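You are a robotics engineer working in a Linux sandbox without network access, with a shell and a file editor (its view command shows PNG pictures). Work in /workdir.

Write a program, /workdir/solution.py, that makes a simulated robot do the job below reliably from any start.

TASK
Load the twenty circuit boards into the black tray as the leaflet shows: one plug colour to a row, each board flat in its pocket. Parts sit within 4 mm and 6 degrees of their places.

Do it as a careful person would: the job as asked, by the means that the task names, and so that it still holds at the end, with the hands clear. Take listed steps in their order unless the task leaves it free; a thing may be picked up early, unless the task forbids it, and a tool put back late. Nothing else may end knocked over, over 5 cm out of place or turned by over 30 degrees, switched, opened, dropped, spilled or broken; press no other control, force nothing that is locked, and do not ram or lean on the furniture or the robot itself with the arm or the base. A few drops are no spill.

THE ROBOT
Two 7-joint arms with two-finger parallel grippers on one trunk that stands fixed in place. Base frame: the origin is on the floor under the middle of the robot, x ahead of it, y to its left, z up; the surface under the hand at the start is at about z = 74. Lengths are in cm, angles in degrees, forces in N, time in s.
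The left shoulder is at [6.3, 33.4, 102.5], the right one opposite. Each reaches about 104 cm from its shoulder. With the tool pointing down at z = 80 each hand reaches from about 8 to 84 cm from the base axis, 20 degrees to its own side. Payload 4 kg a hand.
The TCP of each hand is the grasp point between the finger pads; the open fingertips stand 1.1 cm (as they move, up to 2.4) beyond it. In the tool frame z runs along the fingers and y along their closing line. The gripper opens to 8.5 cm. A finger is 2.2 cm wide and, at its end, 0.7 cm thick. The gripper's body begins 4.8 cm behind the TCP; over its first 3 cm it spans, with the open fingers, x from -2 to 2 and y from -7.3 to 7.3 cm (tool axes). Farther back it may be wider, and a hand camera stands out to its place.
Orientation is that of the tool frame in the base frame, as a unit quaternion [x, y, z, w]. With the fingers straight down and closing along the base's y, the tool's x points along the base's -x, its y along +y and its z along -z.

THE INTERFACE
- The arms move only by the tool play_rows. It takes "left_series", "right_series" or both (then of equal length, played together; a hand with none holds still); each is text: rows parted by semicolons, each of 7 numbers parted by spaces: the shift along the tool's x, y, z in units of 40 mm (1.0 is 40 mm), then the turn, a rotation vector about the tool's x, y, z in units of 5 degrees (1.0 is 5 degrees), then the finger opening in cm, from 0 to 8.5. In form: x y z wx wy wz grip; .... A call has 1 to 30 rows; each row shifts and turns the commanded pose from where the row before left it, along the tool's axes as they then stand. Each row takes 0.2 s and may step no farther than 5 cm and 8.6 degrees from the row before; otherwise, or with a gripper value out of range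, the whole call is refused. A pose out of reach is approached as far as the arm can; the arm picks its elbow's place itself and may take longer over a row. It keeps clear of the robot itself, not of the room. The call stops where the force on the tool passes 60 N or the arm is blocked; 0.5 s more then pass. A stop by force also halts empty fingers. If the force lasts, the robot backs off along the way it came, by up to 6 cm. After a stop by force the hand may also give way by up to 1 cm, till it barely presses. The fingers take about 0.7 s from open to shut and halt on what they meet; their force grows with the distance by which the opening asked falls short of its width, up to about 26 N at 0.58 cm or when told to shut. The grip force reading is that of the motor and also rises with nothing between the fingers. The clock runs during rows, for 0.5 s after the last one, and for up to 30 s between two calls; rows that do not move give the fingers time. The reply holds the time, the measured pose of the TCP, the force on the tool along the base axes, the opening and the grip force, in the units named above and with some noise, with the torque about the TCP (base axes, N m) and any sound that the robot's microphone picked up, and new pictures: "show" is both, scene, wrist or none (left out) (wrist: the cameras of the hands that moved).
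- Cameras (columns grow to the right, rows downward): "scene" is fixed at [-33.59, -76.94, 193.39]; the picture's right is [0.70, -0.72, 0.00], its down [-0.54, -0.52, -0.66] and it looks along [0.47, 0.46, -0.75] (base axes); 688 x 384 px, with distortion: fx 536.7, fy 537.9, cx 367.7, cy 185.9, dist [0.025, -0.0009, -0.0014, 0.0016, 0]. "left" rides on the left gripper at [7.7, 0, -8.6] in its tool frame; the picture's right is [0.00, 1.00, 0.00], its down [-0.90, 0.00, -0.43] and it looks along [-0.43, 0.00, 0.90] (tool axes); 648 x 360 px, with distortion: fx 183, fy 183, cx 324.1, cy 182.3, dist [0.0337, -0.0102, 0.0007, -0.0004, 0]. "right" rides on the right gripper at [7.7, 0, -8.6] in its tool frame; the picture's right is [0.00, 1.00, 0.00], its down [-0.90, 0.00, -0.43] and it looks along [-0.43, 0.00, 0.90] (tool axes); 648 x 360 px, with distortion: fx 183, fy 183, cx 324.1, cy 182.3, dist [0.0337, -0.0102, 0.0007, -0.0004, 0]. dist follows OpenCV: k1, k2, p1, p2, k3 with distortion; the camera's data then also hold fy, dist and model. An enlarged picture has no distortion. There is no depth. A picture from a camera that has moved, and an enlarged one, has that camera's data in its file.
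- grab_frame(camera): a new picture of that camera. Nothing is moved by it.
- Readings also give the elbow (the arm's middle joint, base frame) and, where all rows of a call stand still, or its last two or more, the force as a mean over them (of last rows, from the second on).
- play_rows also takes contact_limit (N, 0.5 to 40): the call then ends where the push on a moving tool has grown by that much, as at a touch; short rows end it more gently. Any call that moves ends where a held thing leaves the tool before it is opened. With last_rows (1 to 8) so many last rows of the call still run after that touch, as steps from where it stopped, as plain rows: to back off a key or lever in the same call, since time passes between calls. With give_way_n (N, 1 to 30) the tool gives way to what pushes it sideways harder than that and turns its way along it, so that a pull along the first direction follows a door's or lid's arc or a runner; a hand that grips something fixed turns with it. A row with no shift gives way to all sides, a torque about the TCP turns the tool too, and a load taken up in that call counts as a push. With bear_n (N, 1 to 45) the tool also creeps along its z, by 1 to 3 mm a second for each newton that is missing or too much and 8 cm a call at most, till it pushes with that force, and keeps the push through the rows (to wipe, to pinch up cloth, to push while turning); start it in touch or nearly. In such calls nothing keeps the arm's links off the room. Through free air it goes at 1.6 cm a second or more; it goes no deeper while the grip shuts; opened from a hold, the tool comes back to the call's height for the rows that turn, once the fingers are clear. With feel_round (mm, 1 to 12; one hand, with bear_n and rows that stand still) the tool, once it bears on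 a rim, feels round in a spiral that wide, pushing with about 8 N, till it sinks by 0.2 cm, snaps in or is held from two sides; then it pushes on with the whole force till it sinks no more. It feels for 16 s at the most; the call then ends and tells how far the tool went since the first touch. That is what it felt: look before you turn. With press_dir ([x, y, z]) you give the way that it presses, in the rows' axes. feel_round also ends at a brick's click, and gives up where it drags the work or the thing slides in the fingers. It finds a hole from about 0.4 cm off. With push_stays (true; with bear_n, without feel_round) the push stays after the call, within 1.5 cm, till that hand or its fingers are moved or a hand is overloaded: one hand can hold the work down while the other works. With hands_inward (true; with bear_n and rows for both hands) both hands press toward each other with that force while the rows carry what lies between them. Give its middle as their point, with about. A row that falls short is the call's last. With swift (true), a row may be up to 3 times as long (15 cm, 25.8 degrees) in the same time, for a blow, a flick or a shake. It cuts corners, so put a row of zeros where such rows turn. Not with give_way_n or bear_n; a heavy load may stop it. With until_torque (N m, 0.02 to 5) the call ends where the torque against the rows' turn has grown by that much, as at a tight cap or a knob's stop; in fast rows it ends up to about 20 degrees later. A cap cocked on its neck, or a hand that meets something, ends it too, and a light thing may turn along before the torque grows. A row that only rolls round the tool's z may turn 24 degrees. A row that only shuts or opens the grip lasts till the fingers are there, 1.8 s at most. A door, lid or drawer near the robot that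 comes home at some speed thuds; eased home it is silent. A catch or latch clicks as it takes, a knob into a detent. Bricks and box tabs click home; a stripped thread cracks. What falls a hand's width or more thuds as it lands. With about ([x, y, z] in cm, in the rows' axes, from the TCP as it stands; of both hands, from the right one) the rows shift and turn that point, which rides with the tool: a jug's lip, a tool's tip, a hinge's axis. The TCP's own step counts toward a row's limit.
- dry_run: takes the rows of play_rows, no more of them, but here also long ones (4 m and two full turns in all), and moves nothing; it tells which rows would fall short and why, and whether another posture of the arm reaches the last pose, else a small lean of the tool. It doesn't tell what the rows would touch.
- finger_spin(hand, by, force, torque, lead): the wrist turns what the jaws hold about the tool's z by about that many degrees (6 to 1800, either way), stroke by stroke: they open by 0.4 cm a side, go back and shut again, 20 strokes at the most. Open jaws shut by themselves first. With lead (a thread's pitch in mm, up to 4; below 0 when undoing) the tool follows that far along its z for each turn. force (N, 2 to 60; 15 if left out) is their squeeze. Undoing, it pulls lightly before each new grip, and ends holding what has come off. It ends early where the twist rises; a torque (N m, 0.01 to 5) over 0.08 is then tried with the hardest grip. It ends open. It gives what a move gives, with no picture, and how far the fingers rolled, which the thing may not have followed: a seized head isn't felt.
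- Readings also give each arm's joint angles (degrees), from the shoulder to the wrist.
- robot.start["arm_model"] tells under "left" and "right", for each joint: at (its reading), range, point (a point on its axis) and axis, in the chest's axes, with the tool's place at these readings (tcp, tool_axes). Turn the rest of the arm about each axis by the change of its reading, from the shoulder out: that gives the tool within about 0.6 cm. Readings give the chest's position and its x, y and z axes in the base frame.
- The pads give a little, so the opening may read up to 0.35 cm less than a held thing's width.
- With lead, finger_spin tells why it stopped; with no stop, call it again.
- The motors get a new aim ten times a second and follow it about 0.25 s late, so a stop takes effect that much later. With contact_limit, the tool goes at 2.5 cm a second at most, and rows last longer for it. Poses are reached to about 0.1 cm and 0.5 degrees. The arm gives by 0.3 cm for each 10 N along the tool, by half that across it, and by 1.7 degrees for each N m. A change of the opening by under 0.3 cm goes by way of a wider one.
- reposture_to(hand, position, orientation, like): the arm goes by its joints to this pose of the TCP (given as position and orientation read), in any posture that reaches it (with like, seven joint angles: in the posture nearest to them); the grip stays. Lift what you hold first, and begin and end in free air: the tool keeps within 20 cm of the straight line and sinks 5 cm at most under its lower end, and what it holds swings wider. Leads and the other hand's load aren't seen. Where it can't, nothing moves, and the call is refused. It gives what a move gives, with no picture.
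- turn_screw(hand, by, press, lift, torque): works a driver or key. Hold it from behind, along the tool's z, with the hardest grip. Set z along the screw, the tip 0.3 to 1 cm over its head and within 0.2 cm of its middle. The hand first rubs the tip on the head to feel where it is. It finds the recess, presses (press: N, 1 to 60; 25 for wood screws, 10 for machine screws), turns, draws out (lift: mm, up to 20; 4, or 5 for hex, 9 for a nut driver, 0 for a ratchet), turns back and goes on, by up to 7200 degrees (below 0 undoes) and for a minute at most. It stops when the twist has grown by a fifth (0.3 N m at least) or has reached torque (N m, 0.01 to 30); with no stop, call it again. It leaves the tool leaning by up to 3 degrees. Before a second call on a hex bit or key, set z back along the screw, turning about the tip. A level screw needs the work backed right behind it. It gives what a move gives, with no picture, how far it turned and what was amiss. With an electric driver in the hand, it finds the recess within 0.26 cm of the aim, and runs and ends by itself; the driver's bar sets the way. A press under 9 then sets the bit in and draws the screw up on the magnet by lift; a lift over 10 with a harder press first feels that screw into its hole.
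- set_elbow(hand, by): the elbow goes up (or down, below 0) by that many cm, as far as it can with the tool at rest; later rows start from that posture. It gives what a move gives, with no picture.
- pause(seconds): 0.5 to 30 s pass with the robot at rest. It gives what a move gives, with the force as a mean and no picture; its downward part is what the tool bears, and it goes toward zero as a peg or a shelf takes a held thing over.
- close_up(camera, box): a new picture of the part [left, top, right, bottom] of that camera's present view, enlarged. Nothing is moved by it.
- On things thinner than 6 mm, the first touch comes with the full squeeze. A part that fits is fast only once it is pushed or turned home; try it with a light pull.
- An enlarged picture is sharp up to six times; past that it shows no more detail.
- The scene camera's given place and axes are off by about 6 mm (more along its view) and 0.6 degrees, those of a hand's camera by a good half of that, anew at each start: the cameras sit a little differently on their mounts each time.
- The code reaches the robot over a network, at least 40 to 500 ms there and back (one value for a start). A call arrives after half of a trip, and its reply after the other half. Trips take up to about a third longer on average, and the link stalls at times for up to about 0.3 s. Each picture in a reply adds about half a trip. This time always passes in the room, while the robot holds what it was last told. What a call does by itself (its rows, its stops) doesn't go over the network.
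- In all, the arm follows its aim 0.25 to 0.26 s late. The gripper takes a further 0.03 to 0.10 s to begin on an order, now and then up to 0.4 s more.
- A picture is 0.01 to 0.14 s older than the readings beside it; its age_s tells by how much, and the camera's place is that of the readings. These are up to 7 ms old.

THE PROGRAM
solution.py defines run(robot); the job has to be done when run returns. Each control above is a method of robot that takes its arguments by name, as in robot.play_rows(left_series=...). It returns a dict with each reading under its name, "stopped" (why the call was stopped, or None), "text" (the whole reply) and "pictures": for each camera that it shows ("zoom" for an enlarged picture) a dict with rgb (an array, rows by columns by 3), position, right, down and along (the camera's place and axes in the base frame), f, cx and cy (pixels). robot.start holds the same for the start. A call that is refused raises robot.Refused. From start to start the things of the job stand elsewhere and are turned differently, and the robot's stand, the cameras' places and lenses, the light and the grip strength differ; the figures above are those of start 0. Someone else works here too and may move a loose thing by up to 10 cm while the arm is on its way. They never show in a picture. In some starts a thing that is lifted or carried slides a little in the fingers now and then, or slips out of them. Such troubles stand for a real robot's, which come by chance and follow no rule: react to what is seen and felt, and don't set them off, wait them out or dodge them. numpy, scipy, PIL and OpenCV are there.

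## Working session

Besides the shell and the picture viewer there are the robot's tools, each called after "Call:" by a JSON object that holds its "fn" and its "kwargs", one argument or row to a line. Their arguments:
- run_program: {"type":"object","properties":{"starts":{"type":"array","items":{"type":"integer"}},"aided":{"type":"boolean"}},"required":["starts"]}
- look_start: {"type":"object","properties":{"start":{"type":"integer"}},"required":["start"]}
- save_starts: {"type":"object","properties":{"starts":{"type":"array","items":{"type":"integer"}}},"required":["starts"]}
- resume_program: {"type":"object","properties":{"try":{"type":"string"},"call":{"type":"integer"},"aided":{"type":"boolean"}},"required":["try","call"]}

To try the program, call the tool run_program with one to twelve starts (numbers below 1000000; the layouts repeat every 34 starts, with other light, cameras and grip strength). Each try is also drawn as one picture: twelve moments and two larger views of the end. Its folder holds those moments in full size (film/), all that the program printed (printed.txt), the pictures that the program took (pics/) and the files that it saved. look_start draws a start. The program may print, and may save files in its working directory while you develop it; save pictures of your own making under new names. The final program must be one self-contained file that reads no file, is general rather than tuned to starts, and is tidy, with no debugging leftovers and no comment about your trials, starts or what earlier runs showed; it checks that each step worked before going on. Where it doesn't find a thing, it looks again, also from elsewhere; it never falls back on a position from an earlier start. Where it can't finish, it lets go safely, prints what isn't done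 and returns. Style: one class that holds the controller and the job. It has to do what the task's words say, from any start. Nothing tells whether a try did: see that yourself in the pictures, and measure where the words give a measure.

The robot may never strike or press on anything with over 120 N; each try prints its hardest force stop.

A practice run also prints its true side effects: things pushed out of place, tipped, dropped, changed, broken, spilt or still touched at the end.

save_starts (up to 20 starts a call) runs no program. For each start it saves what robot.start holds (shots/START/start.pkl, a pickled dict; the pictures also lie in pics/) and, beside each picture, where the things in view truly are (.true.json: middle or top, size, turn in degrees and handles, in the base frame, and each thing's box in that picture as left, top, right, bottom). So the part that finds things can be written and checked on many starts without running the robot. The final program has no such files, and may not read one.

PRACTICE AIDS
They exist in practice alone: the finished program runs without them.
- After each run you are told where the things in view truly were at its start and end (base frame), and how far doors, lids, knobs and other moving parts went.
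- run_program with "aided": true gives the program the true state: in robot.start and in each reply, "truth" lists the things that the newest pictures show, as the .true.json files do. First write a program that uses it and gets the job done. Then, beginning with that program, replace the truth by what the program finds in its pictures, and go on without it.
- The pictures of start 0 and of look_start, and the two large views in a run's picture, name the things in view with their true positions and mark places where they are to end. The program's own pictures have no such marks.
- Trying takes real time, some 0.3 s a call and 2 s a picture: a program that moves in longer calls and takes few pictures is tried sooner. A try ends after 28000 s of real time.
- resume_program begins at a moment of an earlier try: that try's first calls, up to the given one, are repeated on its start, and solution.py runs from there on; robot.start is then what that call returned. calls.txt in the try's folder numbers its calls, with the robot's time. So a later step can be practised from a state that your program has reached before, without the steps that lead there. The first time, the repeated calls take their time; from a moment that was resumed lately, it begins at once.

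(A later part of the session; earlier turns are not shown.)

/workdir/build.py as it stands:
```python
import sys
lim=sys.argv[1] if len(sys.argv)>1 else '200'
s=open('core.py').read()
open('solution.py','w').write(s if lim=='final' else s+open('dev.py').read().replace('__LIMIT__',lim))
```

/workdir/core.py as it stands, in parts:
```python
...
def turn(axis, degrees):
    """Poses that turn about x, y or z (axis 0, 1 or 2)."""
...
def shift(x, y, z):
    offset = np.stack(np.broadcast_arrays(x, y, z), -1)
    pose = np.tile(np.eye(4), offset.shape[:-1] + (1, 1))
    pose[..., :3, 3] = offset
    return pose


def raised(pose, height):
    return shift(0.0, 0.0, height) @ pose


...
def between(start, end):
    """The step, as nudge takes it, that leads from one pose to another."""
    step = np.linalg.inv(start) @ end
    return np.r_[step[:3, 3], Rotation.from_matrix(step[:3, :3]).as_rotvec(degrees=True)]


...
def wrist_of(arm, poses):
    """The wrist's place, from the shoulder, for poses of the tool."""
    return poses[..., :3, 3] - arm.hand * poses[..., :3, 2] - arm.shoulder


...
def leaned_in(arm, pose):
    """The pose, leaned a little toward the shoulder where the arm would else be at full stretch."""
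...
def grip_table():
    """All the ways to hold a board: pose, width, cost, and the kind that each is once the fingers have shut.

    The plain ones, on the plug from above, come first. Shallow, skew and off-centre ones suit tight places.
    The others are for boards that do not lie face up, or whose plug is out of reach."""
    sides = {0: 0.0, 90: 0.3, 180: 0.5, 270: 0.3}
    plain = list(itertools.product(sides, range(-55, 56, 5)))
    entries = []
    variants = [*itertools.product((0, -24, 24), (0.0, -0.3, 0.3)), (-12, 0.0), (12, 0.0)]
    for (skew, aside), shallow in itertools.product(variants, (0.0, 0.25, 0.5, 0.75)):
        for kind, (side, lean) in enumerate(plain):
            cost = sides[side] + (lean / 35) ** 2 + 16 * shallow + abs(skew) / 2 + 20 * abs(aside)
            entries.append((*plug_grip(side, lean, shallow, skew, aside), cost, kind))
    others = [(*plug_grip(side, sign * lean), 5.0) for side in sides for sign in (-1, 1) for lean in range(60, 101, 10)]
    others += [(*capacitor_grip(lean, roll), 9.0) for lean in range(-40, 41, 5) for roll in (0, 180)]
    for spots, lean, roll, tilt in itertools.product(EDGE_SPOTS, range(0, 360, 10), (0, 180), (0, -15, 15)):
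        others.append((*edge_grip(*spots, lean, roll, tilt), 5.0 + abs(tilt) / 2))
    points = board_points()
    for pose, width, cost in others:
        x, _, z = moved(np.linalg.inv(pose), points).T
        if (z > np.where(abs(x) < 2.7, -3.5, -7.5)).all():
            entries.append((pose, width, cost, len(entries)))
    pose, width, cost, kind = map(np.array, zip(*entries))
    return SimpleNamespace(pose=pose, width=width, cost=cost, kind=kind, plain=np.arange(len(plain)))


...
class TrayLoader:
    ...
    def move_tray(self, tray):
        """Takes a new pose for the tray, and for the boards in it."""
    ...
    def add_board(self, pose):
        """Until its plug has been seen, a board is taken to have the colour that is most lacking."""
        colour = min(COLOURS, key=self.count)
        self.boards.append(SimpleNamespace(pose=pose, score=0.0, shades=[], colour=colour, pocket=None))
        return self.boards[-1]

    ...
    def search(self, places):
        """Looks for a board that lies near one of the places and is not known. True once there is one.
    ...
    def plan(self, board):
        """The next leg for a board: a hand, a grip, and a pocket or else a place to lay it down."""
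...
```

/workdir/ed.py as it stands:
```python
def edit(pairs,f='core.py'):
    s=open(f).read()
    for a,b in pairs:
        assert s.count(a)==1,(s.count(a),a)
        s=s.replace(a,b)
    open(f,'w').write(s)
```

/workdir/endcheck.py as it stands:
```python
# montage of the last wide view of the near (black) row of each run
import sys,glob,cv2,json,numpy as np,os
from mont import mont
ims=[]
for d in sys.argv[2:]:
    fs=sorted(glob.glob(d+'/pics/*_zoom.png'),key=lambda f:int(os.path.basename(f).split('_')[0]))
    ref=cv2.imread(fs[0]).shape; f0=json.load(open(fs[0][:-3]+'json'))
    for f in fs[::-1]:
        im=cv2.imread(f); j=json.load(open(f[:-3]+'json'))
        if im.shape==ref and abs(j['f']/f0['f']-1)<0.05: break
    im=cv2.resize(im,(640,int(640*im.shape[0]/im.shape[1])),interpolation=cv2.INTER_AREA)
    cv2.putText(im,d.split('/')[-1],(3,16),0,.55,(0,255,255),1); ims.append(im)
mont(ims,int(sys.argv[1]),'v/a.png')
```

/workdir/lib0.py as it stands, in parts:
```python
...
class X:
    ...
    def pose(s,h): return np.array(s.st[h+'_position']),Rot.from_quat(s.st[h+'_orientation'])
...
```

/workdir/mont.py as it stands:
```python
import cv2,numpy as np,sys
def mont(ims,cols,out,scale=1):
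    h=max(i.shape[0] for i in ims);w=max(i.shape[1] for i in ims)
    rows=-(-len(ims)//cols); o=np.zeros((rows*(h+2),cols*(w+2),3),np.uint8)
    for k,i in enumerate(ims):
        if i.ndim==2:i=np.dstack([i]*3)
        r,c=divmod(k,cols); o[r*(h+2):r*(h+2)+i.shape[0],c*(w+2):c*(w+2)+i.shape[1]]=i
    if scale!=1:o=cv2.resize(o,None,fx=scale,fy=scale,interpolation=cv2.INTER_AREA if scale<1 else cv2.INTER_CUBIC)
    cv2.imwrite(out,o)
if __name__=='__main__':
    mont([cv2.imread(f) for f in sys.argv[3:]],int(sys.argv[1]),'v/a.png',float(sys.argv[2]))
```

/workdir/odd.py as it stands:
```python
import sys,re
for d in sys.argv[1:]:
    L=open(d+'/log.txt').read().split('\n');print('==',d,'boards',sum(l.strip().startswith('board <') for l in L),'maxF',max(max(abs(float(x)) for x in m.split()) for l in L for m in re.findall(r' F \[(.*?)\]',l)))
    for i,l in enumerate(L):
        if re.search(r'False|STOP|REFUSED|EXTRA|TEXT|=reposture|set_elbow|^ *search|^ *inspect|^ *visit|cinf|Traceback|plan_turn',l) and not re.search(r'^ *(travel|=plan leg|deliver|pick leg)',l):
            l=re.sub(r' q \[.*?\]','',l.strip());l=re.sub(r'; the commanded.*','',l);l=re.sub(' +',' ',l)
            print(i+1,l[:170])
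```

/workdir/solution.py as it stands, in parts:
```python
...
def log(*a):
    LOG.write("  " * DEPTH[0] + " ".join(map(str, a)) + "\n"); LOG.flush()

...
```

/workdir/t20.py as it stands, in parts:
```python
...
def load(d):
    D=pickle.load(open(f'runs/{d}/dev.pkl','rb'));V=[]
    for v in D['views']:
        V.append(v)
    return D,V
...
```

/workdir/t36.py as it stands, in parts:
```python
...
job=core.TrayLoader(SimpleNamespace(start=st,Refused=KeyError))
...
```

Call:
{"fn": "run_program", "kwargs": {
  "starts": [305,323]
}}

```text
start 305: the program ran to its end; ended at 727 s after 454 calls; force stops 0; side effects: none; picture: runs/029_start305/film.png
truly, at the start (base frame, cm): white-plug board middle [71.2, -56.5, 75.1], turned 5.0 degrees; white-plug board middle [44.0, -30.1, 75.1], turned 5.0 degrees; white-plug board middle [34.3, -30.3, 75.1], turned -95.0 degrees; white-plug board middle [46.0, 54.4, 75.1], turned -99.0 degrees; white-plug board middle [49.3, -41.6, 75.1], turned 92.0 degrees; orange-plug board middle [77.3, -28.6, 75.1], turned -61.0 degrees; orange-plug board middle [36.1, 29.2, 75.1], turned -39.0 degrees; orange-plug board middle [72.8, 39.7, 75.1], turned -80.0 degrees; orange-plug board middle [30.9, 57.0, 75.1], turned 108.0 degrees; orange-plug board middle [53.0, -55.3, 75.1], turned 54.0 degrees; blue-plug board middle [59.6, 39.6, 75.2], turned -118.0 degrees; blue-plug board middle [59.7, -42.5, 75.2], turned 180.0 degrees; blue-plug board middle [67.0, 52.0, 75.2], turned 136.0 degrees; blue-plug board middle [57.1, -26.5, 75.2], turned 77.0 degrees; blue-plug board middle [33.0, -43.0, 75.2], turned 154.0 degrees; black-plug board middle [38.8, -55.3, 75.2], turned 111.0 degrees
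truly, at the end (base frame, cm): white-plug board middle [72.0, 0.1, 78.2], turned -90.0 degrees; white-plug board middle [71.8, -14.6, 78.2], turned -90.0 degrees; white-plug board middle [72.0, 7.3, 78.2], turned -90.0 degrees; white-plug board middle [72.1, 14.7, 78.2], turned -90.0 degrees; white-plug board middle [71.9, -7.4, 78.2], turned -90.0 degrees; orange-plug board middle [60.7, -7.5, 78.2], turned -90.0 degrees; orange-plug board middle [60.7, 7.3, 78.2], turned -90.0 degrees; orange-plug board middle [60.7, 0.0, 78.2], turned -90.0 degrees; orange-plug board middle [60.7, 14.7, 78.2], turned -89.0 degrees; orange-plug board middle [60.7, -14.7, 78.2], turned -90.0 degrees; blue-plug board middle [49.5, 14.7, 78.3], turned -90.0 degrees; blue-plug board middle [59.7, -42.5, 75.2], turned 180.0 degrees; blue-plug board middle [49.6, 7.4, 78.3], turned -90.0 degrees; blue-plug board middle [57.1, -26.5, 75.2], turned 77.0 degrees; blue-plug board middle [33.0, -43.0, 75.2], turned 154.0 degrees; black-plug board middle [38.8, -55.3, 75.2], turned 111.0 degrees
limit
picks 17 calls 454 pics 117 sim 726 real 547 cpu 47

start 323: the program ran to its end; ended at 777 s after 467 calls; force stops 0; side effects: none; picture: runs/029_start323/film.png
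truly, at the start (base frame, cm): white-plug board middle [70.8, -58.0, 75.1], turned -67.0 degrees; white-plug board middle [43.5, -38.7, 75.1], turned -16.0 degrees; white-plug board middle [31.7, -37.7, 75.1], turned 83.0 degrees; white-plug board middle [58.5, 20.1, 75.1], turned 66.0 degrees; white-plug board middle [42.2, -52.0, 75.1], turned -173.0 degrees; orange-plug board middle [72.4, -44.1, 75.1], turned 10.0 degrees; orange-plug board middle [31.9, 18.8, 75.1], turned 30.0 degrees; orange-plug board middle [77.5, 36.1, 75.1], turned 44.0 degrees; orange-plug board middle [32.7, 47.3, 75.1], turned 8.0 degrees; orange-plug board middle [45.0, -66.8, 75.1], turned 152.0 degrees; blue-plug board middle [45.8, 47.6, 75.2], turned -90.0 degrees; blue-plug board middle [61.2, -39.4, 75.2], turned -7.0 degrees; blue-plug board middle [58.4, 45.5, 75.2], turned 97.0 degrees; blue-plug board middle [58.7, -54.0, 75.2], turned 152.0 degrees; blue-plug board middle [28.6, -54.9, 75.2], turned 78.0 degrees; black-plug board middle [33.8, -65.4, 75.2], turned 91.0 degrees
truly, at the end (base frame, cm): white-plug board middle [71.9, -2.7, 78.2], turned -90.0 degrees; white-plug board middle [71.8, -9.9, 78.2], turned -90.0 degrees; white-plug board middle [71.8, -24.6, 78.2], turned -90.0 degrees; white-plug board middle [71.8, 4.6, 78.2], turned -90.0 degrees; white-plug board middle [72.1, -17.4, 78.2], turned -90.0 degrees; orange-plug board middle [60.8, -9.9, 78.2], turned -90.0 degrees; orange-plug board middle [60.7, 4.6, 78.2], turned -89.0 degrees; orange-plug board middle [60.8, -2.6, 78.2], turned -90.0 degrees; orange-plug board middle [60.8, -24.6, 78.2], turned -91.0 degrees; orange-plug board middle [60.5, -17.2, 78.2], turned -90.0 degrees; blue-plug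 board middle [49.4, 4.7, 78.3], turned -90.0 degrees; blue-plug board middle [61.2, -39.4, 75.2], turned -7.0 degrees; blue-plug board middle [49.5, -2.7, 78.3], turned -90.0 degrees; blue-plug board middle [58.7, -54.0, 75.2], turned 152.0 degrees; blue-plug board middle [49.4, -24.6, 78.3], turned -90.0 degrees; black-plug board middle [33.8, -65.4, 75.2], turned 91.0 degrees
limit
picks 17 calls 467 pics 119 sim 777 real 601 cpu 49
```

```bash
cd /workdir && python3 - <<'EOF'
import re,glob
for f in sorted(glob.glob('runs/029*/log.txt')):
    print(f); out=''
    for l in open(f):
        m=re.match(r' *pick leg<\S+ <(\w+).*(side\d lean\S+ var\d+)\).*pk=(\w+)>',l)
        if m: print(out); out='%s %s pk=%s:'%m.groups()
        m=re.search(r'=measure_held (\w+)(?:.*dgrip \[(.*)\])?',l)
        if m: out+=' held[%s]'%(' '.join('%.0f'%float(x) for x in m.group(2).split()[3:]) if m.group(2) else 'NO')
        m=re.search(r'=(insert|lay_down|pick) (\w+)',l)
        if m and (m.group(1)!='pick' or m.group(2)=='False'): out+=' %s=%s'%m.groups()
        if 'STOP' in l: out+=' STOP'+('slip' if 'held thing' in l else '')
    print(out)
EOF
```

```text
runs/029_start305/log.txt

white side1 lean20 var3 pk=True: held[-0 0 -0] held[0 -0 -0] held[-0 0 0] insert=True
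white side1 lean20 var18 pk=True: held[-0 0 -19] held[-0 -0 -0] held[0 0 -0] insert=True
white side0 lean-20 var7 pk=True: held[-0 0 -0] held[0 -0 0] held[-0 -0 -0] insert=True
white side0 lean-20 var21 pk=True: held[0 0 -1] held[0 -0 -0] held[0 -0 0] insert=True
white side0 lean-20 var15 pk=True: pick=False
white side0 lean-10 var0 pk=True: held[-0 0 -0] held[0 -0 0] held[-0 -0 -0] insert=True
orange side0 lean-20 var11 pk=True: held[-0 0 -1] held[0 0 0] held[-0 0 0] insert=True
orange side0 lean-20 var35 pk=True: pick=False
orange side3 lean-20 var0 pk=True: held[0 -0 0] held[0 -0 0] held[0 -0 0] insert=True
orange side0 lean-20 var23 pk=True: pick=False
orange side0 lean-10 var0 pk=True: held[-0 0 -0] held[0 -0 0] held[0 -0 0] insert=True
orange side1 lean-20 var3 pk=True: held[-0 0 0] held[-0 -0 0] held[0 -0 -0] insert=True
orange side0 lean-20 var19 pk=True: pick=False
orange side1 lean0 var0 pk=True: held[-0 0 -0] held[-0 -0 0] held[0 -0 -0] insert=True
blue side1 lean-20 var3 pk=True: held[0 -0 0] held[-0 0 0] held[0 0 0] insert=True
blue side1 lean-20 var18 pk=True: held[-3 -3 -14] held[-0 -0 -0] held[-0 -0 -0] insert=True
blue side3 lean-20 var7 pk=True:
runs/029_start323/log.txt

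white side0 lean-25 var3 pk=True: held[0 0 0] held[0 -0 -0] held[-0 0 0] insert=True
white side0 lean-20 var18 pk=True: STOPslip pick=False
white side0 lean-15 var0 pk=True: held[-0 0 -0] held[-0 -0 0] held[0 -0 -0] insert=True
white side3 lean20 var21 pk=True: held[-0 -0 -25] held[0 0 0] held[0 0 0] insert=True
white side0 lean-20 var15 pk=True: STOPslip pick=False
white side0 lean-15 var0 pk=True: held[-0 0 -0] held[0 0 -0] held[-0 -0 0] insert=True
white side0 lean-20 var11 pk=True: held[-0 0 -2] held[0 -0 0] held[-0 0 0] insert=True
orange side0 lean-20 var35 pk=True: held[-0 0 4] held[0 -0 0] held[0 0 0] insert=True
orange side2 lean30 var39 pk=True: held[-2 -0 -2] held[-1 -1 -0] held[-0 0 -0] insert=True
orange side0 lean-20 var23 pk=True: held[0 -0 -4] held[-0 0 -0] held[0 0 0] insert=True
orange side1 lean20 var32 pk=True: held[-0 0 24] held[0 -0 -0] held[0 -0 -0] insert=True
orange side1 lean20 var3 pk=True: held[0 -0 0] held[-0 -0 0] held[0 0 -0] insert=True
blue side3 lean-20 var19 pk=True: pick=False
blue side0 lean0 var0 pk=True: held[0 0 -0] held[0 -0 0] held[0 -0 0] insert=True
blue side0 lean-20 var3 pk=True: held[-0 0 -1] held[0 -0 0] held[-0 0 0] insert=True
blue side3 lean-20 var18 pk=True: held[-0 0 -25] held[0 -0 0] held[-0 0 0] insert=True
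blue side2 lean-20 var7 pk=True:
```

```bash
cd /workdir && python3 - <<'EOF'
import re,glob
for f in sorted(glob.glob('runs/029*/log.txt')):
    L=open(f).read().split('\n')
    for i,l in enumerate(L):
        m=re.match(r' *pick leg<\S+ <\w+ (P\(.*?\)).*(side\d lean\S+ var(\d+))\)',l)
        if m and int(m.group(3))>=12:
            j=next(k for k in range(i,len(L)) if '=pick' in L[k])
            o=[re.search(r' o (\S+) g (\S+)',k).groups() for k in L[i:j] if ' o ' in k]
            o=[a+'/'+b for a,b in o if float(b)>1 or float(a)<3]
            last=[re.search(r'P\(.*?\)',k).group(0) for k in L[i:j] if '=measure True' in k]
            print(m.group(2),L[j].strip(),o,last[0],last[-1] if len(last)>1 else '')
EOF
grep -h -o -E 'pick leg<.*(side[0-9] lean\S+ var[0-9]+)' runs/0{15,16,17,18,19,25,28}*/log.txt | grep -o -E 'var[0-9]+' | sort | uniq -c
```

```text
side1 lean20 var18 =pick True ['1.85/36.5', '1.85/37.4'] P(34.29 -30.34 74.11 y-4.6 t0.0) 
side0 lean-20 var21 =pick True ['3.92/36.8', '3.92/36.5'] P(49.27 -41.39 74.11 y-178.2 t0.0) 
side0 lean-20 var15 =pick False ['2.37/0.4'] P(71.37 -56.45 74.11 y95.3 t0.0) P(73.10 -56.95 74.08 y94.9 t0.0)
side0 lean-20 var35 =pick False ['2.33/0.3'] P(77.49 -28.55 74.12 y28.8 t0.0) P(77.11 -28.61 74.10 y18.7 t0.0)
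side0 lean-20 var23 =pick False ['2.33/0.0'] P(30.95 56.96 74.11 y-162.0 t0.0) P(30.98 56.91 74.11 y-163.8 t0.0)
side0 lean-20 var19 =pick False ['2.27/0.6'] P(72.79 39.64 74.11 y10.5 t0.0) P(72.48 38.12 74.11 y9.4 t0.0)
side1 lean-20 var18 =pick True ['1.93/37.2', '1.82/36.6'] P(66.95 51.96 74.12 y-134.4 t0.0) 
side0 lean-20 var18 =pick False ['3.92/29.7', '2.29/0.1'] P(42.16 -52.06 73.93 y-83.3 t0.0) P(42.75 -52.49 73.92 y-79.7 t0.0)
side3 lean20 var21 =pick True ['1.78/29.9', '1.78/30.2'] P(43.44 -38.71 73.93 y74.0 t0.0) 
side0 lean-20 var15 =pick False ['2.25/0.1'] P(70.78 -58.01 73.93 y23.3 t0.0) P(71.20 -57.01 73.93 y27.9 t0.0)
side0 lean-20 var35 =pick True ['3.75/30.0', '3.75/29.6'] P(31.93 18.81 73.96 y120.2 t0.0) 
side2 lean30 var39 =pick True ['3.61/29.8', '3.61/29.5'] P(32.75 47.28 73.93 y97.6 t0.0) 
side0 lean-20 var23 =pick True ['3.76/29.6', '3.76/29.8'] P(44.92 -66.80 73.93 y-118.5 t0.0) 
side1 lean20 var32 =pick True ['1.78/29.6', '1.78/29.9'] P(72.40 -44.15 73.93 y100.0 t0.0) 
side3 lean-20 var19 =pick False [] P(42.19 42.32 73.93 y-7.2 t0.0) 
side3 lean-20 var18 =pick True ['1.81/29.7', '1.81/30.3'] P(28.60 -54.81 73.93 y167.9 t0.1) 
   1055 var0
      2 var1
      5 var12
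      1 var14
     83 var15
     20 var16
      1 var17
      4 var18
      1 var19
     14 var2
      4 var20
      2 var21
      2 var22
      1 var23
      3 var3
     10 var6
      1 var9
```

```bash
cd /workdir && cat > e16.py <<'EOF'
from ed import edit
edit([
('''    variants = [*itertools.product((0, -24, 24), (0.0, -0.3, 0.3)), (-12, 0.0), (12, 0.0)]
    for (skew, aside), shallow in itertools.product(variants, (0.0, 0.25, 0.5, 0.75)):
''','''    variants = [*itertools.product((0, -12, 12, -24, 24), (0.0, 0.25, 0.5)), (0, 0.75), (-12, 0.75), (12, 0.75)]
    for aside, (skew, shallow) in itertools.product((0.0, -0.3, 0.3), variants):
'''),
],f='core.py')
EOF
python3 e16.py && cp core.py corex.py && OMP_NUM_THREADS=1 python3 t36.py && cat > t37.py <<'EOF'
import pickle, numpy as np, glob, time, resource
from types import SimpleNamespace
import core
from core import *
st=pickle.load(open(sorted(glob.glob('shots/*/start.pkl'))[0],'rb'))
t=time.time(); job=core.TrayLoader(SimpleNamespace(start=st,Refused=KeyError)); print(time.time()-t,len(job.grips.cost))
job.move_tray(core.shift(55.1,0.,78.57))
for p in [(50,40,30),(90.9,18.8,174),(90.57,18.9,174.5),(90.2,18.8,174),(89.8,18.8,174)]:
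    job.boards=[]; b=job.add_board(shift(*p[:2],job.table)@turn(2,p[2])); b.colour='black'
    t=time.time(); l=job.plan(b); print(p,'%.1fs'%(time.time()-t),l.cost,l.grip//92,(l.grip%23-11)*5)
    arm=job.arms['left']
    for h in (0,4,9.5,14):
        T=raised(b.pose@job.grips.pose[l.grip],h); L=leaned_in(arm,T)
        print('   ',h,*['%.2f'%(arm.upper+arm.fore-np.linalg.norm(wrist_of(arm,x))) for x in (T,L)],np.round(between(T,L),2))
print(resource.getrusage(0).ru_maxrss/1e3)
EOF
OMP_NUM_THREADS=1 python3 t37.py
```

```text
    0              6              12             19             24            
87  |   X    XX  | |   .    X.  | |   .    X.  | |   .X   X.. | |.......XX...|
88  |. .XX XXXXX | |. ..X XXX.. | |. ..X XXX.. | |. ... .XX.. | |............|
89  |X...XXXXX.XX| |....XXXXX.X.| |....XXXX....| |.....X.X....| |............|
90  |XX..XXXXX.XX| |X...XXXX..XX| |....XX.X....| |.....X.X....| |............|
91  |XX...XXXX.XX| |.....XXX..XX| |.....X....X.| |............| |............|
92  |XX...X.XXXXX| |.........XX.| |............| |............| |............|
94  |...XX..XXXX.| |.......X....| |............| |............| |............|
96  |....XXXXXXX.| |....XXXX....| |............| |............| |............|
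99  |XX...XXXXXXX| |XX........XX| |..........X.| |............| |............|
0.5229811668395996 5676
(50, 40, 30) 0.2s 0.18 0 0
    0 25.68 25.68 [ 0.  0.  0. -0.  0. -0.]
    4 25.02 25.02 [ 0.  0.  0. -0.  0. -0.]
    9.5 23.60 23.60 [ 0.  0.  0. -0.  0. -0.]
    14 22.02 22.02 [ 0.  0.  0. -0.  0. -0.]
(90.9, 18.8, 174) 1.2s 4.836849517722804 2 20
    0 1.50 1.50 [ 0.  0. -0.  0.  0. -0.]
    4 1.12 1.12 [ 0.  0.  0.  0.  0. -0.]
    9.5 0.25 0.40 [ 0.    0.   -0.   -0.02  0.29 -0.  ]
    14 -0.77 0.40 [ 0.    0.   -0.   -0.18  2.16  0.  ]
(90.57, 18.9, 174.5) 1.1s 8.073931354134393 20 20
    0 1.29 1.29 [ 0.  0.  0. -0. -0.  0.]
    4 0.91 0.91 [ 0.  0.  0. -0. -0.  0.]
    9.5 0.04 0.40 [ 0.    0.    0.   -0.06  0.68  0.  ]
    14 -0.97 0.40 [ 0.    0.    0.   -0.24  2.54  0.  ]
(90.2, 18.8, 174) 1.2s 9.871868754525131 33 20
    0 1.44 1.44 [ 0.  0. -0.  0.  0. -0.]
    4 1.04 1.04 [ 0.  0.  0.  0.  0. -0.]
    9.5 0.15 0.40 [ 0.    0.    0.   -0.04  0.47  0.  ]
    14 -0.88 0.40 [ 0.    0.    0.   -0.2   2.37  0.  ]
(89.8, 18.8, 174) 1.1s 12.4476889468563 54 35
    0 2.03 2.03 [ 0.  0. -0.  0.  0.  0.]
    4 1.84 1.84 [ 0.  0. -0.  0.  0.  0.]
    9.5 1.21 1.21 [ 0.  0. -0.  0.  0.  0.]
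    14 0.39 0.40 [ 0.    0.    0.    0.   -0.02  0.  ]
277.028
```

```bash
cd /workdir && cp core.py core_v9.py && python3 build.py 300 && awk 'length>120' core.py | wc -l
```

```text
0
```

Call:
{"fn": "run_program", "kwargs": {
  "starts": [369,342,358,359,347,403,343,355]
}}

```text
start 369: the program ran to its end; ended at 992 s after 627 calls; force stops 0; side effects: none; picture: runs/030_start369/film.png
truly, at the start (base frame, cm): white-plug board middle [57.9, -51.4, 75.1], turned -142.0 degrees; white-plug board middle [49.2, -34.2, 75.1], turned 100.0 degrees; white-plug board middle [29.0, -26.5, 75.1], turned -82.0 degrees; white-plug board middle [57.1, 35.1, 75.1], turned 92.0 degrees; white-plug board middle [46.6, -42.6, 75.1], turned 91.0 degrees; orange-plug board middle [73.0, -45.6, 75.1], turned -22.0 degrees; orange-plug board middle [31.4, 31.8, 75.1], turned -18.0 degrees; orange-plug board middle [43.4, 31.8, 75.1], turned 178.0 degrees; orange-plug board middle [33.0, 56.6, 75.1], turned -76.0 degrees; orange-plug board middle [44.0, -54.5, 75.1], turned -8.0 degrees; blue-plug board middle [44.0, 55.7, 75.2], turned -14.0 degrees; blue-plug board middle [65.4, -28.2, 75.2], turned -160.0 degrees; blue-plug board middle [58.5, 58.3, 75.2], turned -164.0 degrees; blue-plug board middle [61.0, -38.9, 75.2], turned 79.0 degrees; blue-plug board middle [31.2, -36.0, 75.2], turned 101.0 degrees; black-plug board middle [32.7, -47.5, 75.2], turned -52.0 degrees
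truly, at the end (base frame, cm): white-plug board middle [71.9, 0.0, 78.2], turned -90.0 degrees; white-plug board middle [72.0, -7.3, 78.2], turned -90.0 degrees; white-plug board middle [71.9, 7.4, 78.2], turned -90.0 degrees; white-plug board middle [71.8, 14.7, 78.2], turned -90.0 degrees; white-plug board middle [72.0, -14.7, 78.2], turned -91.0 degrees; orange-plug board middle [60.6, -7.4, 78.2], turned -90.0 degrees; orange-plug board middle [60.7, 14.7, 78.2], turned -90.0 degrees; orange-plug board middle [60.7, 0.0, 78.2], turned -90.0 degrees; orange-plug board middle [60.8, 7.3, 78.2], turned -90.0 degrees; orange-plug board middle [60.8, -14.7, 78.2], turned -90.0 degrees; blue-plug board middle [49.6, 14.8, 78.3], turned -90.0 degrees; blue-plug board middle [49.6, 0.0, 78.3], turned -90.0 degrees; blue-plug board middle [49.6, 7.4, 78.3], turned -90.0 degrees; blue-plug board middle [49.6, -7.4, 78.3], turned -90.0 degrees; blue-plug board middle [49.5, -14.7, 78.3], turned -90.0 degrees; black-plug board middle [38.3, -14.8, 78.3], turned -90.0 degrees
All twenty boards sit in their pockets.
picks 20 calls 627 pics 178 sim 992 real 1051 cpu 55

start 342: the program ran to its end; ended at 909 s after 650 calls; force stops 0; side effects: none; picture: runs/030_start342/film.png
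truly, at the start (base frame, cm): white-plug board middle [63.6, -66.3, 75.1], turned -119.0 degrees; white-plug board middle [70.7, -52.8, 75.1], turned -152.0 degrees; white-plug board middle [34.9, -38.1, 75.1], turned -93.0 degrees; white-plug board middle [67.2, 19.1, 75.1], turned -112.0 degrees; white-plug board middle [43.4, -51.8, 75.1], turned 69.0 degrees; orange-plug board middle [75.3, -39.3, 75.1], turned -109.0 degrees; orange-plug board middle [32.7, 17.0, 75.1], turned -86.0 degrees; orange-plug board middle [27.7, 34.0, 75.1], turned -83.0 degrees; orange-plug board middle [44.9, 56.2, 75.1], turned -171.0 degrees; orange-plug board middle [39.4, -63.1, 75.1], turned -95.0 degrees; blue-plug board middle [52.1, 21.7, 75.2], turned 17.0 degrees; blue-plug board middle [55.8, -37.9, 75.2], turned -116.0 degrees; blue-plug board middle [80.5, 20.1, 75.2], turned 103.0 degrees; blue-plug board middle [55.3, -49.2, 75.2], turned -169.0 degrees; blue-plug board middle [31.3, -50.3, 75.2], turned 104.0 degrees; black-plug board middle [27.1, -64.3, 75.2], turned 135.0 degrees
truly, at the end (base frame, cm): white-plug board middle [72.0, -10.0, 78.2], turned -90.0 degrees; white-plug board middle [72.0, -2.7, 78.2], turned -90.0 degrees; white-plug board middle [71.9, -24.7, 78.2], turned -90.0 degrees; white-plug board middle [71.9, 4.7, 78.2], turned -90.0 degrees; white-plug board middle [71.9, -17.3, 78.2], turned -90.0 degrees; orange-plug board middle [60.8, -17.4, 78.2], turned -91.0 degrees; orange-plug board middle [60.8, -2.6, 78.2], turned -90.0 degrees; orange-plug board middle [60.7, -10.0, 78.2], turned -91.0 degrees; orange-plug board middle [60.6, 4.5, 78.2], turned -91.0 degrees; orange-plug board middle [60.8, -24.8, 78.2], turned -90.0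 degrees; blue-plug board middle [49.6, 4.6, 78.3], turned -91.0 degrees; blue-plug board middle [49.6, -10.1, 78.3], turned -90.0 degrees; blue-plug board middle [49.5, -2.6, 78.3], turned -90.0 degrees; blue-plug board middle [49.5, -17.3, 78.3], turned -90.0 degrees; blue-plug board middle [49.5, -24.7, 78.3], turned -90.0 degrees; black-plug board middle [38.4, -24.7, 78.3], turned -90.0 degrees
All twenty boards sit in their pockets.
picks 22 calls 650 pics 187 sim 909 real 987 cpu 65

start 358: the program ran to its end; ended at 885 s after 629 calls; force stops 0; side effects: none; picture: runs/030_start358/film.png
truly, at the start (base frame, cm): white-plug board middle [59.0, -67.9, 75.1], turned -135.0 degrees; white-plug board middle [50.6, -39.6, 75.1], turned 173.0 degrees; white-plug board middle [29.1, -37.6, 75.1], turned 69.0 degrees; white-plug board middle [58.1, 19.2, 75.1], turned 43.0 degrees; white-plug board middle [46.9, -52.3, 75.1], turned -114.0 degrees; orange-plug board middle [72.0, -57.1, 75.1], turned 27.0 degrees; orange-plug board middle [44.8, 16.6, 75.1], turned 92.0 degrees; orange-plug board middle [51.0, 34.2, 75.1], turned -4.0 degrees; orange-plug board middle [31.4, 44.6, 75.1], turned -77.0 degrees; orange-plug board middle [43.2, -63.7, 75.1], turned 132.0 degrees; blue-plug board middle [43.6, 47.2, 75.2], turned 27.0 degrees; blue-plug board middle [66.0, -38.7, 75.2], turned 83.0 degrees; blue-plug board middle [67.2, 45.0, 75.2], turned 124.0 degrees; blue-plug board middle [60.5, -49.3, 75.2], turned -155.0 degrees; blue-plug board middle [34.2, -49.5, 75.2], turned -167.0 degrees; black-plug board middle [30.9, -67.4, 75.2], turned 166.0 degrees
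truly, at the end (base frame, cm): white-plug board middle [71.9, -2.7, 78.2], turned -90.0 degrees; white-plug board middle [72.1, -10.1, 78.2], turned -89.0 degrees; white-plug board middle [72.1, -24.8, 78.2], turned -90.0 degrees; white-plug board middle [72.1, 4.7, 78.2], turned -90.0 degrees; white-plug board middle [71.9, -17.3, 78.2], turned -90.0 degrees; orange-plug board middle [60.8, -10.0, 78.2], turned -90.0 degrees; orange-plug board middle [60.8, -24.7, 78.2], turned -90.0 degrees; orange-plug board middle [60.8, -2.7, 78.2], turned -90.0 degrees; orange-plug board middle [60.8, 4.6, 78.2], turned -90.0 degrees; orange-plug board middle [60.8, -17.3, 78.2], turned -90.0 degrees; blue-plug board middle [49.5, 4.7, 78.3], turned -90.0 degrees; blue-plug board middle [49.5, -10.0, 78.3], turned -90.0 degrees; blue-plug board middle [49.6, -2.6, 78.3], turned -91.0 degrees; blue-plug board middle [49.5, -17.4, 78.3], turned -90.0 degrees; blue-plug board middle [49.6, -24.6, 78.3], turned -90.0 degrees; black-plug board middle [38.3, -24.6, 78.3], turned -90.0 degrees
All twenty boards sit in their pockets.
picks 20 calls 629 pics 177 sim 885 real 953 cpu 54

start 359: the program ran to its end; ended at 1055 s after 630 calls; force stops 0; side effects: none; picture: runs/030_start359/film.png
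truly, at the start (base frame, cm): white-plug board middle [71.3, -53.6, 75.1], turned 175.0 degrees; white-plug board middle [49.5, -22.9, 75.1], turned 168.0 degrees; white-plug board middle [35.8, -24.2, 75.1], turned -37.0 degrees; white-plug board middle [72.3, 54.7, 75.1], turned -91.0 degrees; white-plug board middle [60.5, -49.0, 75.1], turned 110.0 degrees; orange-plug board middle [74.5, -27.7, 75.1], turned 55.0 degrees; orange-plug board middle [35.4, 34.4, 75.1], turned -99.0 degrees; orange-plug board middle [45.8, 33.4, 75.1], turned -2.0 degrees; orange-plug board middle [32.9, 63.0, 75.1], turned 105.0 degrees; orange-plug board middle [46.4, -51.9, 75.1], turned 140.0 degrees; blue-plug board middle [46.5, 62.6, 75.2], turned -31.0 degrees; blue-plug board middle [62.2, -26.8, 75.2], turned -74.0 degrees; blue-plug board middle [54.9, 47.9, 75.2], turned -162.0 degrees; blue-plug board middle [72.2, -38.8, 75.2], turned 105.0 degrees; blue-plug board middle [47.3, -38.5, 75.2], turned 13.0 degrees; black-plug board middle [34.4, -48.5, 75.2], turned -83.0 degrees
truly, at the end (base frame, cm): white-plug board middle [76.9, -2.4, 78.2], turned -91.0 degrees; white-plug board middle [77.1, 5.0, 78.2], turned -90.0 degrees; white-plug board middle [76.9, 19.6, 78.2], turned -90.0 degrees; white-plug board middle [77.0, 12.3, 78.2], turned -90.0 degrees; white-plug board middle [76.9, -9.7, 78.2], turned -90.0 degrees; orange-plug board middle [65.7, -2.3, 78.2], turned -90.0 degrees; orange-plug board middle [65.6, 5.2, 78.2], turned -90.0 degrees; orange-plug board middle [65.8, 12.3, 78.2], turned -90.0 degrees; orange-plug board middle [65.9, 19.7, 78.2], turned -90.0 degrees; orange-plug board middle [65.7, -9.7, 78.2], turned -90.0 degrees; blue-plug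 board middle [54.6, 19.8, 78.3], turned -89.0 degrees; blue-plug board middle [54.5, -2.5, 78.3], turned -90.0 degrees; blue-plug board middle [54.6, 12.4, 78.3], turned -90.0 degrees; blue-plug board middle [54.6, 5.0, 78.3], turned -90.0 degrees; blue-plug board middle [54.5, -9.8, 78.3], turned -90.0 degrees; black-plug board middle [43.4, -9.8, 78.3], turned -90.0 degrees
All twenty boards sit in their pockets.
picks 20 calls 630 pics 178 sim 1055 real 1088 cpu 54

start 347: the program ran to its end; ended at 1099 s after 639 calls; force stops 0; side effects: none; picture: runs/030_start347/film.png
truly, at the start (base frame, cm): white-plug board middle [66.9, -46.0, 75.1], turned -53.0 degrees; white-plug board middle [46.2, -20.8, 75.1], turned -179.0 degrees; white-plug board middle [35.3, -17.7, 75.1], turned 80.0 degrees; white-plug board middle [93.1, 48.7, 75.1], turned 146.0 degrees; white-plug board middle [47.0, -33.3, 75.1], turned 80.0 degrees; orange-plug board middle [76.5, -23.3, 75.1], turned 98.0 degrees; orange-plug board middle [37.8, 37.5, 75.1], turned 4.0 degrees; orange-plug board middle [47.1, 41.3, 75.1], turned -171.0 degrees; orange-plug board middle [46.5, 67.2, 75.1], turned 30.0 degrees; orange-plug board middle [51.5, -46.1, 75.1], turned 145.0 degrees; blue-plug board middle [58.8, 59.4, 75.2], turned 163.0 degrees; blue-plug board middle [62.3, -19.0, 75.2], turned -30.0 degrees; blue-plug board middle [81.0, 55.6, 75.2], turned -7.0 degrees; blue-plug board middle [62.6, -31.8, 75.2], turned 158.0 degrees; blue-plug board middle [36.0, -28.1, 75.2], turned 11.0 degrees; black-plug board middle [35.7, -45.6, 75.2], turned 49.0 degrees
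truly, at the end (base frame, cm): white-plug board middle [77.0, 9.9, 78.2], turned -90.0 degrees; white-plug board middle [77.1, 24.9, 78.2], turned -90.0 degrees; white-plug board middle [77.0, -4.7, 78.2], turned -91.0 degrees; white-plug board middle [77.0, 17.3, 78.2], turned -90.0 degrees; white-plug board middle [77.1, 2.5, 78.2], turned -90.0 degrees; orange-plug board middle [65.7, 2.6, 78.2], turned -90.0 degrees; orange-plug board middle [65.7, 9.9, 78.2], turned -91.0 degrees; orange-plug board middle [65.7, 17.4, 78.2], turned -90.0 degrees; orange-plug board middle [65.7, 24.8, 78.2], turned -90.0 degrees; orange-plug board middle [65.7, -4.8, 78.2], turned -90.0 degrees; blue-plug board middle [54.5, 24.7, 78.3], turned -90.0 degrees; blue-plug board middle [54.7, -4.7, 78.3], turned -90.0 degrees; blue-plug board middle [54.7, 17.3, 78.3], turned -90.0 degrees; blue-plug board middle [54.4, 2.6, 78.3], turned -90.0 degrees; blue-plug board middle [54.6, 10.0, 78.3], turned -90.0 degrees; black-plug board middle [43.2, -4.7, 78.3], turned -90.0 degrees
All twenty boards sit in their pockets.
picks 21 calls 639 pics 182 sim 1099 real 1095 cpu 54

start 403: the program ran to its end; ended at 1169 s after 650 calls; force stops 0; side effects: none; picture: runs/030_start403/film.png
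truly, at the start (base frame, cm): white-plug board middle [57.9, -51.4, 75.1], turned -142.0 degrees; white-plug board middle [49.2, -34.2, 75.1], turned 100.0 degrees; white-plug board middle [29.0, -26.5, 75.1], turned -82.0 degrees; white-plug board middle [57.1, 35.1, 75.1], turned 92.0 degrees; white-plug board middle [46.6, -42.6, 75.1], turned 91.0 degrees; orange-plug board middle [73.0, -45.6, 75.1], turned -22.0 degrees; orange-plug board middle [31.4, 31.8, 75.1], turned -18.0 degrees; orange-plug board middle [43.4, 31.8, 75.1], turned 178.0 degrees; orange-plug board middle [33.0, 56.6, 75.1], turned -76.0 degrees; orange-plug board middle [44.0, -54.5, 75.1], turned -8.0 degrees; blue-plug board middle [44.0, 55.7, 75.2], turned -14.0 degrees; blue-plug board middle [65.4, -28.2, 75.2], turned -160.0 degrees; blue-plug board middle [58.5, 58.3, 75.2], turned -164.0 degrees; blue-plug board middle [61.0, -38.9, 75.2], turned 79.0 degrees; blue-plug board middle [31.2, -36.0, 75.2], turned 101.0 degrees; black-plug board middle [32.7, -47.5, 75.2], turned -52.0 degrees
truly, at the end (base frame, cm): white-plug board middle [72.0, 0.0, 78.2], turned -90.0 degrees; white-plug board middle [71.9, -7.3, 78.2], turned -90.0 degrees; white-plug board middle [71.9, 14.7, 78.2], turned -90.0 degrees; white-plug board middle [72.0, 7.3, 78.2], turned -90.0 degrees; white-plug board middle [72.0, -14.6, 78.2], turned -90.0 degrees; orange-plug board middle [60.7, -7.5, 78.2], turned -90.0 degrees; orange-plug board middle [60.8, 14.7, 78.2], turned -91.0 degrees; orange-plug board middle [60.7, 0.0, 78.2], turned -90.0 degrees; orange-plug board middle [60.8, 7.3, 78.2], turned -90.0 degrees; orange-plug board middle [60.7, -14.7, 78.2], turned -90.0 degrees;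 blue-plug board middle [49.5, 14.7, 78.3], turned -90.0 degrees; blue-plug board middle [49.8, 0.1, 78.3], turned -90.0 degrees; blue-plug board middle [49.5, 7.4, 78.3], turned -89.0 degrees; blue-plug board middle [49.5, -7.3, 78.3], turned -90.0 degrees; blue-plug board middle [49.5, -14.7, 78.3], turned -90.0 degrees; black-plug board middle [38.5, -7.3, 78.3], turned -90.0 degrees
All twenty boards sit in their pockets.
picks 21 calls 650 pics 183 sim 1169 real 1160 cpu 59

start 343: the program ran to its end; ended at 952 s after 641 calls; force stops 0; side effects: none; picture: runs/030_start343/film.png
truly, at the start (base frame, cm): white-plug board middle [64.0, -45.7, 75.1], turned 178.0 degrees; white-plug board middle [49.9, -20.8, 75.1], turned -158.0 degrees; white-plug board middle [39.0, -20.4, 75.1], turned -31.0 degrees; white-plug board middle [73.0, 38.5, 75.1], turned 102.0 degrees; white-plug board middle [54.0, -39.5, 75.1], turned 80.0 degrees; orange-plug board middle [74.4, -45.7, 75.1], turned 26.0 degrees; orange-plug board middle [40.6, 38.1, 75.1], turned 152.0 degrees; orange-plug board middle [54.9, 37.2, 75.1], turned 87.0 degrees; orange-plug board middle [39.9, 62.4, 75.1], turned 139.0 degrees; orange-plug board middle [51.6, -50.8, 75.1], turned -170.0 degrees; blue-plug board middle [52.3, 69.7, 75.2], turned 78.0 degrees; blue-plug board middle [73.5, -19.8, 75.2], turned 55.0 degrees; blue-plug board middle [78.7, 67.2, 75.2], turned -42.0 degrees; blue-plug board middle [68.3, -32.7, 75.2], turned -110.0 degrees; blue-plug board middle [38.8, -35.2, 75.2], turned -62.0 degrees; black-plug board middle [40.2, -47.4, 75.2], turned -114.0 degrees
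truly, at the end (base frame, cm): white-plug board middle [82.0, 2.6, 78.2], turned -90.0 degrees; white-plug board middle [82.1, 10.1, 78.2], turned -91.0 degrees; white-plug board middle [82.0, 24.7, 78.2], turned -90.0 degrees; white-plug board middle [82.0, 17.4, 78.2], turned -90.0 degrees; white-plug board middle [81.9, -4.8, 78.2], turned -90.0 degrees; orange-plug board middle [70.7, 2.7, 78.2], turned -90.0 degrees; orange-plug board middle [70.7, 17.4, 78.2], turned -90.0 degrees; orange-plug board middle [70.6, 10.0, 78.2], turned -90.0 degrees; orange-plug board middle [70.6, 24.7, 78.2], turned -90.0 degrees; orange-plug board middle [70.8, -4.7, 78.2], turned -90.0 degrees; blue-plug board middle [59.5, 24.5, 78.3], turned -91.0 degrees; blue-plug board middle [59.6, 10.0, 78.3], turned -89.0 degrees; blue-plug board middle [59.6, 17.3, 78.3], turned -90.0 degrees; blue-plug board middle [59.6, 2.7, 78.3], turned -90.0 degrees; blue-plug board middle [59.5, -4.7, 78.3], turned -90.0 degrees; black-plug board middle [48.4, -4.7, 78.3], turned -90.0 degrees
All twenty boards sit in their pockets.
picks 23 calls 641 pics 188 sim 952 real 1039 cpu 58

start 355: the program ran to its end; ended at 1063 s after 661 calls; force stops 0; side effects: none; picture: runs/030_start355/film.png
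truly, at the start (base frame, cm): white-plug board middle [75.0, -33.9, 75.1], turned 7.0 degrees; white-plug board middle [49.4, -33.1, 75.1], turned -70.0 degrees; white-plug board middle [35.4, -35.8, 75.1], turned 111.0 degrees; white-plug board middle [74.9, 41.2, 75.1], turned 93.0 degrees; white-plug board middle [49.9, -46.6, 75.1], turned -27.0 degrees; orange-plug board middle [68.6, -45.4, 75.1], turned -110.0 degrees; orange-plug board middle [35.6, 24.6, 75.1], turned 170.0 degrees; orange-plug board middle [66.1, 28.4, 75.1], turned 15.0 degrees; orange-plug board middle [35.2, 52.1, 75.1], turned -138.0 degrees; orange-plug board middle [53.7, -61.4, 75.1], turned 78.0 degrees; blue-plug board middle [50.8, 51.8, 75.2], turned -44.0 degrees; blue-plug board middle [61.8, -34.9, 75.2], turned -84.0 degrees; blue-plug board middle [63.1, 52.1, 75.2], turned -46.0 degrees; blue-plug board middle [74.2, -56.9, 75.2], turned -85.0 degrees; blue-plug board middle [33.4, -47.8, 75.2], turned 72.0 degrees; black-plug board middle [41.0, -60.7, 75.2], turned 136.0 degrees
truly, at the end (base frame, cm): white-plug board middle [76.9, 2.3, 78.2], turned -90.0 degrees; white-plug board middle [77.0, -12.3, 78.2], turned -89.0 degrees; white-plug board middle [77.0, -19.7, 78.2], turned -90.0 degrees; white-plug board middle [77.0, 9.7, 78.2], turned -90.0 degrees; white-plug board middle [77.0, -5.0, 78.2], turned -90.0 degrees; orange-plug board middle [65.7, -12.3, 78.2], turned -89.0 degrees; orange-plug board middle [65.7, -5.0, 78.2], turned -90.0 degrees; orange-plug board middle [65.8, 2.3, 78.2], turned -91.0 degrees; orange-plug board middle [65.8, 9.6, 78.2], turned -90.0 degrees; orange-plug board middle [65.7, -19.7, 78.2], turned -90.0 degrees; blue-plug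 board middle [54.6, 9.8, 78.3], turned -90.0 degrees; blue-plug board middle [54.5, -12.4, 78.3], turned -89.0 degrees; blue-plug board middle [54.5, 2.3, 78.3], turned -90.0 degrees; blue-plug board middle [54.5, -5.0, 78.3], turned -90.0 degrees; blue-plug board middle [54.7, -19.7, 78.3], turned -90.0 degrees; black-plug board middle [43.3, -19.7, 78.3], turned -90.0 degrees
All twenty boards sit in their pockets.
picks 22 calls 661 pics 188 sim 1063 real 1109 cpu 61
```

```bash
cd /workdir; python3 odd.py runs/030_* | grep -v -E 'set_elbow|=reposture True|=travel False|=insert False' | cut -c1-130; python3 endcheck.py 4 runs/030_* && python3 -c "
import cv2; im=cv2.imread('v/a.png'); cv2.imwrite('v/a.png',cv2.resize(im,None,fx=.55,fy=.55,interpolation=cv2.INTER_AREA))"; grep -h -E '^ *pick leg.*P\((8[5-9]|9)' runs/030*/log.txt | cut -c1-110; head -c 900 runs/030_start403/calls.txt; grep -c . runs/030_start403/calls.txt; grep -i -m3 -E 'left the|stop' runs/030_start403/calls.txt | cut -c1-200; ls runs/030_start403
```

```text
== runs/030_start342 boards 20 maxF 1.8
1096 #517 t746.5 play_rows left rows22 [49.27 29.11 81.76] F [-0.8 -1.3 0.7] o 2.32 g 0.1 STOP stopped in row 15 (left hand): the 
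1101 search [[51.54 31.89 78.26] [50.03 41.61 74.07]]
1107 inspect [51.48 38.55 75.04]
1195 #560 t806.5 play_rows left rows16 [51.82 19.88 86.87] F [ 0.8 0.7 -0.2] o 2.33 g 0.1 STOP stopped in row 16 (left hand): the 
1200 search arr(3, 3)
1206 inspect [57.72 26.02 75.15]
== runs/030_start343 boards 20 maxF 2.5
246 visit <white P(47.51 56.34 73.86 y120.4 t0.0) pk=None>
533 =pick False
576 visit <orange P(44.03 -1.44 78.35 y89.7 t0.0) pk=None>
== runs/030_start347 boards 20 maxF 1.9
306 visit <white P(70.38 56.44 74.04 y120.2 t0.1) pk=None>
== runs/030_start355 boards 20 maxF 3.0
204 visit <white P(69.86 41.35 74.07 y59.9 t0.0) pk=None>
678 #346 t579.4 play_rows right rows20 [48.62 11.53 87.25] F [ 0. -1. 0.5] o 2.28 g 0.2 STOP stopped in row 12 (right hand): the h
683 search arr(3, 3)
693 inspect [37.65 22.99 75.42]
== runs/030_start358 boards 20 maxF 3.5
== runs/030_start359 boards 20 maxF 1.7
== runs/030_start369 boards 20 maxF 3.0
== runs/030_start403 boards 20 maxF 3.6
1006 #487 t887.1 play_rows left rows28 [36.47 37.41 82.08] F [-0.2 -1. -0.1] o 2.33 g 0.1 STOP stopped in row 22 (left hand): the 
1011 search [[37.19 41.07 78.45] [30.42 46.85 73.96]]
1017 inspect [33.93 45.48 75.44]
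  pick leg<c5.0 <black P(91.87 6.25 74.06 y42.0 t0.0) pk=None> left g624(side3 lean-40 var6) -> P(38.28 -17.39
  pick leg<c0.8 <black P(85.31 48.84 73.85 y-120.0 t0.0) pk=None> left g30(side1 lean-20 var0) -> P(48.35 2.72
  pick leg<c5.9 <white P(93.18 48.73 74.04 y-126.0 t0.0) pk=None> left g21(side0 lean50 var0) -> P(70.47 56.42
  pick leg<c0.2 <black P(87.13 25.80 74.07 y180.0 t0.0) pk=None> left g14(side0 lean15 var0) -> P(43.27 -12.44
  pick leg<c1.1 <black P(89.85 13.38 74.00 y78.0 t0.0) pk=None> left g39(side1 lean25 var0) -> P(38.35 -9.99 7
  pick leg<c1.0 <black P(96.28 31.62 74.11 y-174.0 t0.0) pk=None> left g17(side0 lean30 var0) -> P(43.20 -2.39
  pick leg<c4.7 <black P(90.86 18.94 74.03 y174.0 t0.0) pk=None> left g199(side0 lean20 var2) -> P(38.34 -7.40
  pick leg<c4.8 <black P(90.91 18.99 73.96 y174.0 t0.0) pk=None> left g199(side0 lean20 var2) -> P(38.28 0.03 
1 1.0 s dry_run
2 5.1 s play_rows
3 9.1 s play_rows
4 9.6 s dry_run
5 14.3 s play_rows
6 18.8 s play_rows
7 19.1 s close_up
8 19.7 s dry_run
9 24.4 s play_rows
10 24.8 s dry_run
11 29.5 s play_rows
12 29.9 s close_up
13 30.9 s dry_run
14 33.6 s play_rows
15 34.0 s close_up
16 34.5 s dry_run
17 39.0 s play_rows
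18 39.4 s close_up
19 40.0 s dry_run
20 42.9 s play_rows
21 46.4 s play_rows
22 48.1 s reposture_to
23 48.5 s dry_run
24 51.5 s play_rows
25 51.8 s close_up
26 52.4 s dry_run
27 56.5 s play_rows
28 56.9 s close_up
29 57.5 s dry_run
30 61.1 s play_rows
31 61.5 s close_up
32 62.1 s dry_run
33 64.6 s play_rows
34 64.9 s close_up
35 65.5 s dry_run
36 69.8 s play_rows
37 74.2 s play_rows
38 74.6 s dry_run
39 79.3 s play_rows
40 79.6 s close_up
41 80.2 s dry_run
42 84.8 s play_rows
43 85.2 s close_up
44 85.8 s dry_run
45 88.7 s play_rows
46 92.2 s play_rows
47 93.8 s reposture_to
48 94.2650
calls.txt
dev.pkl
film
film.png
leaflet.png
log.txt
pics
printed.txt
solution.py
```

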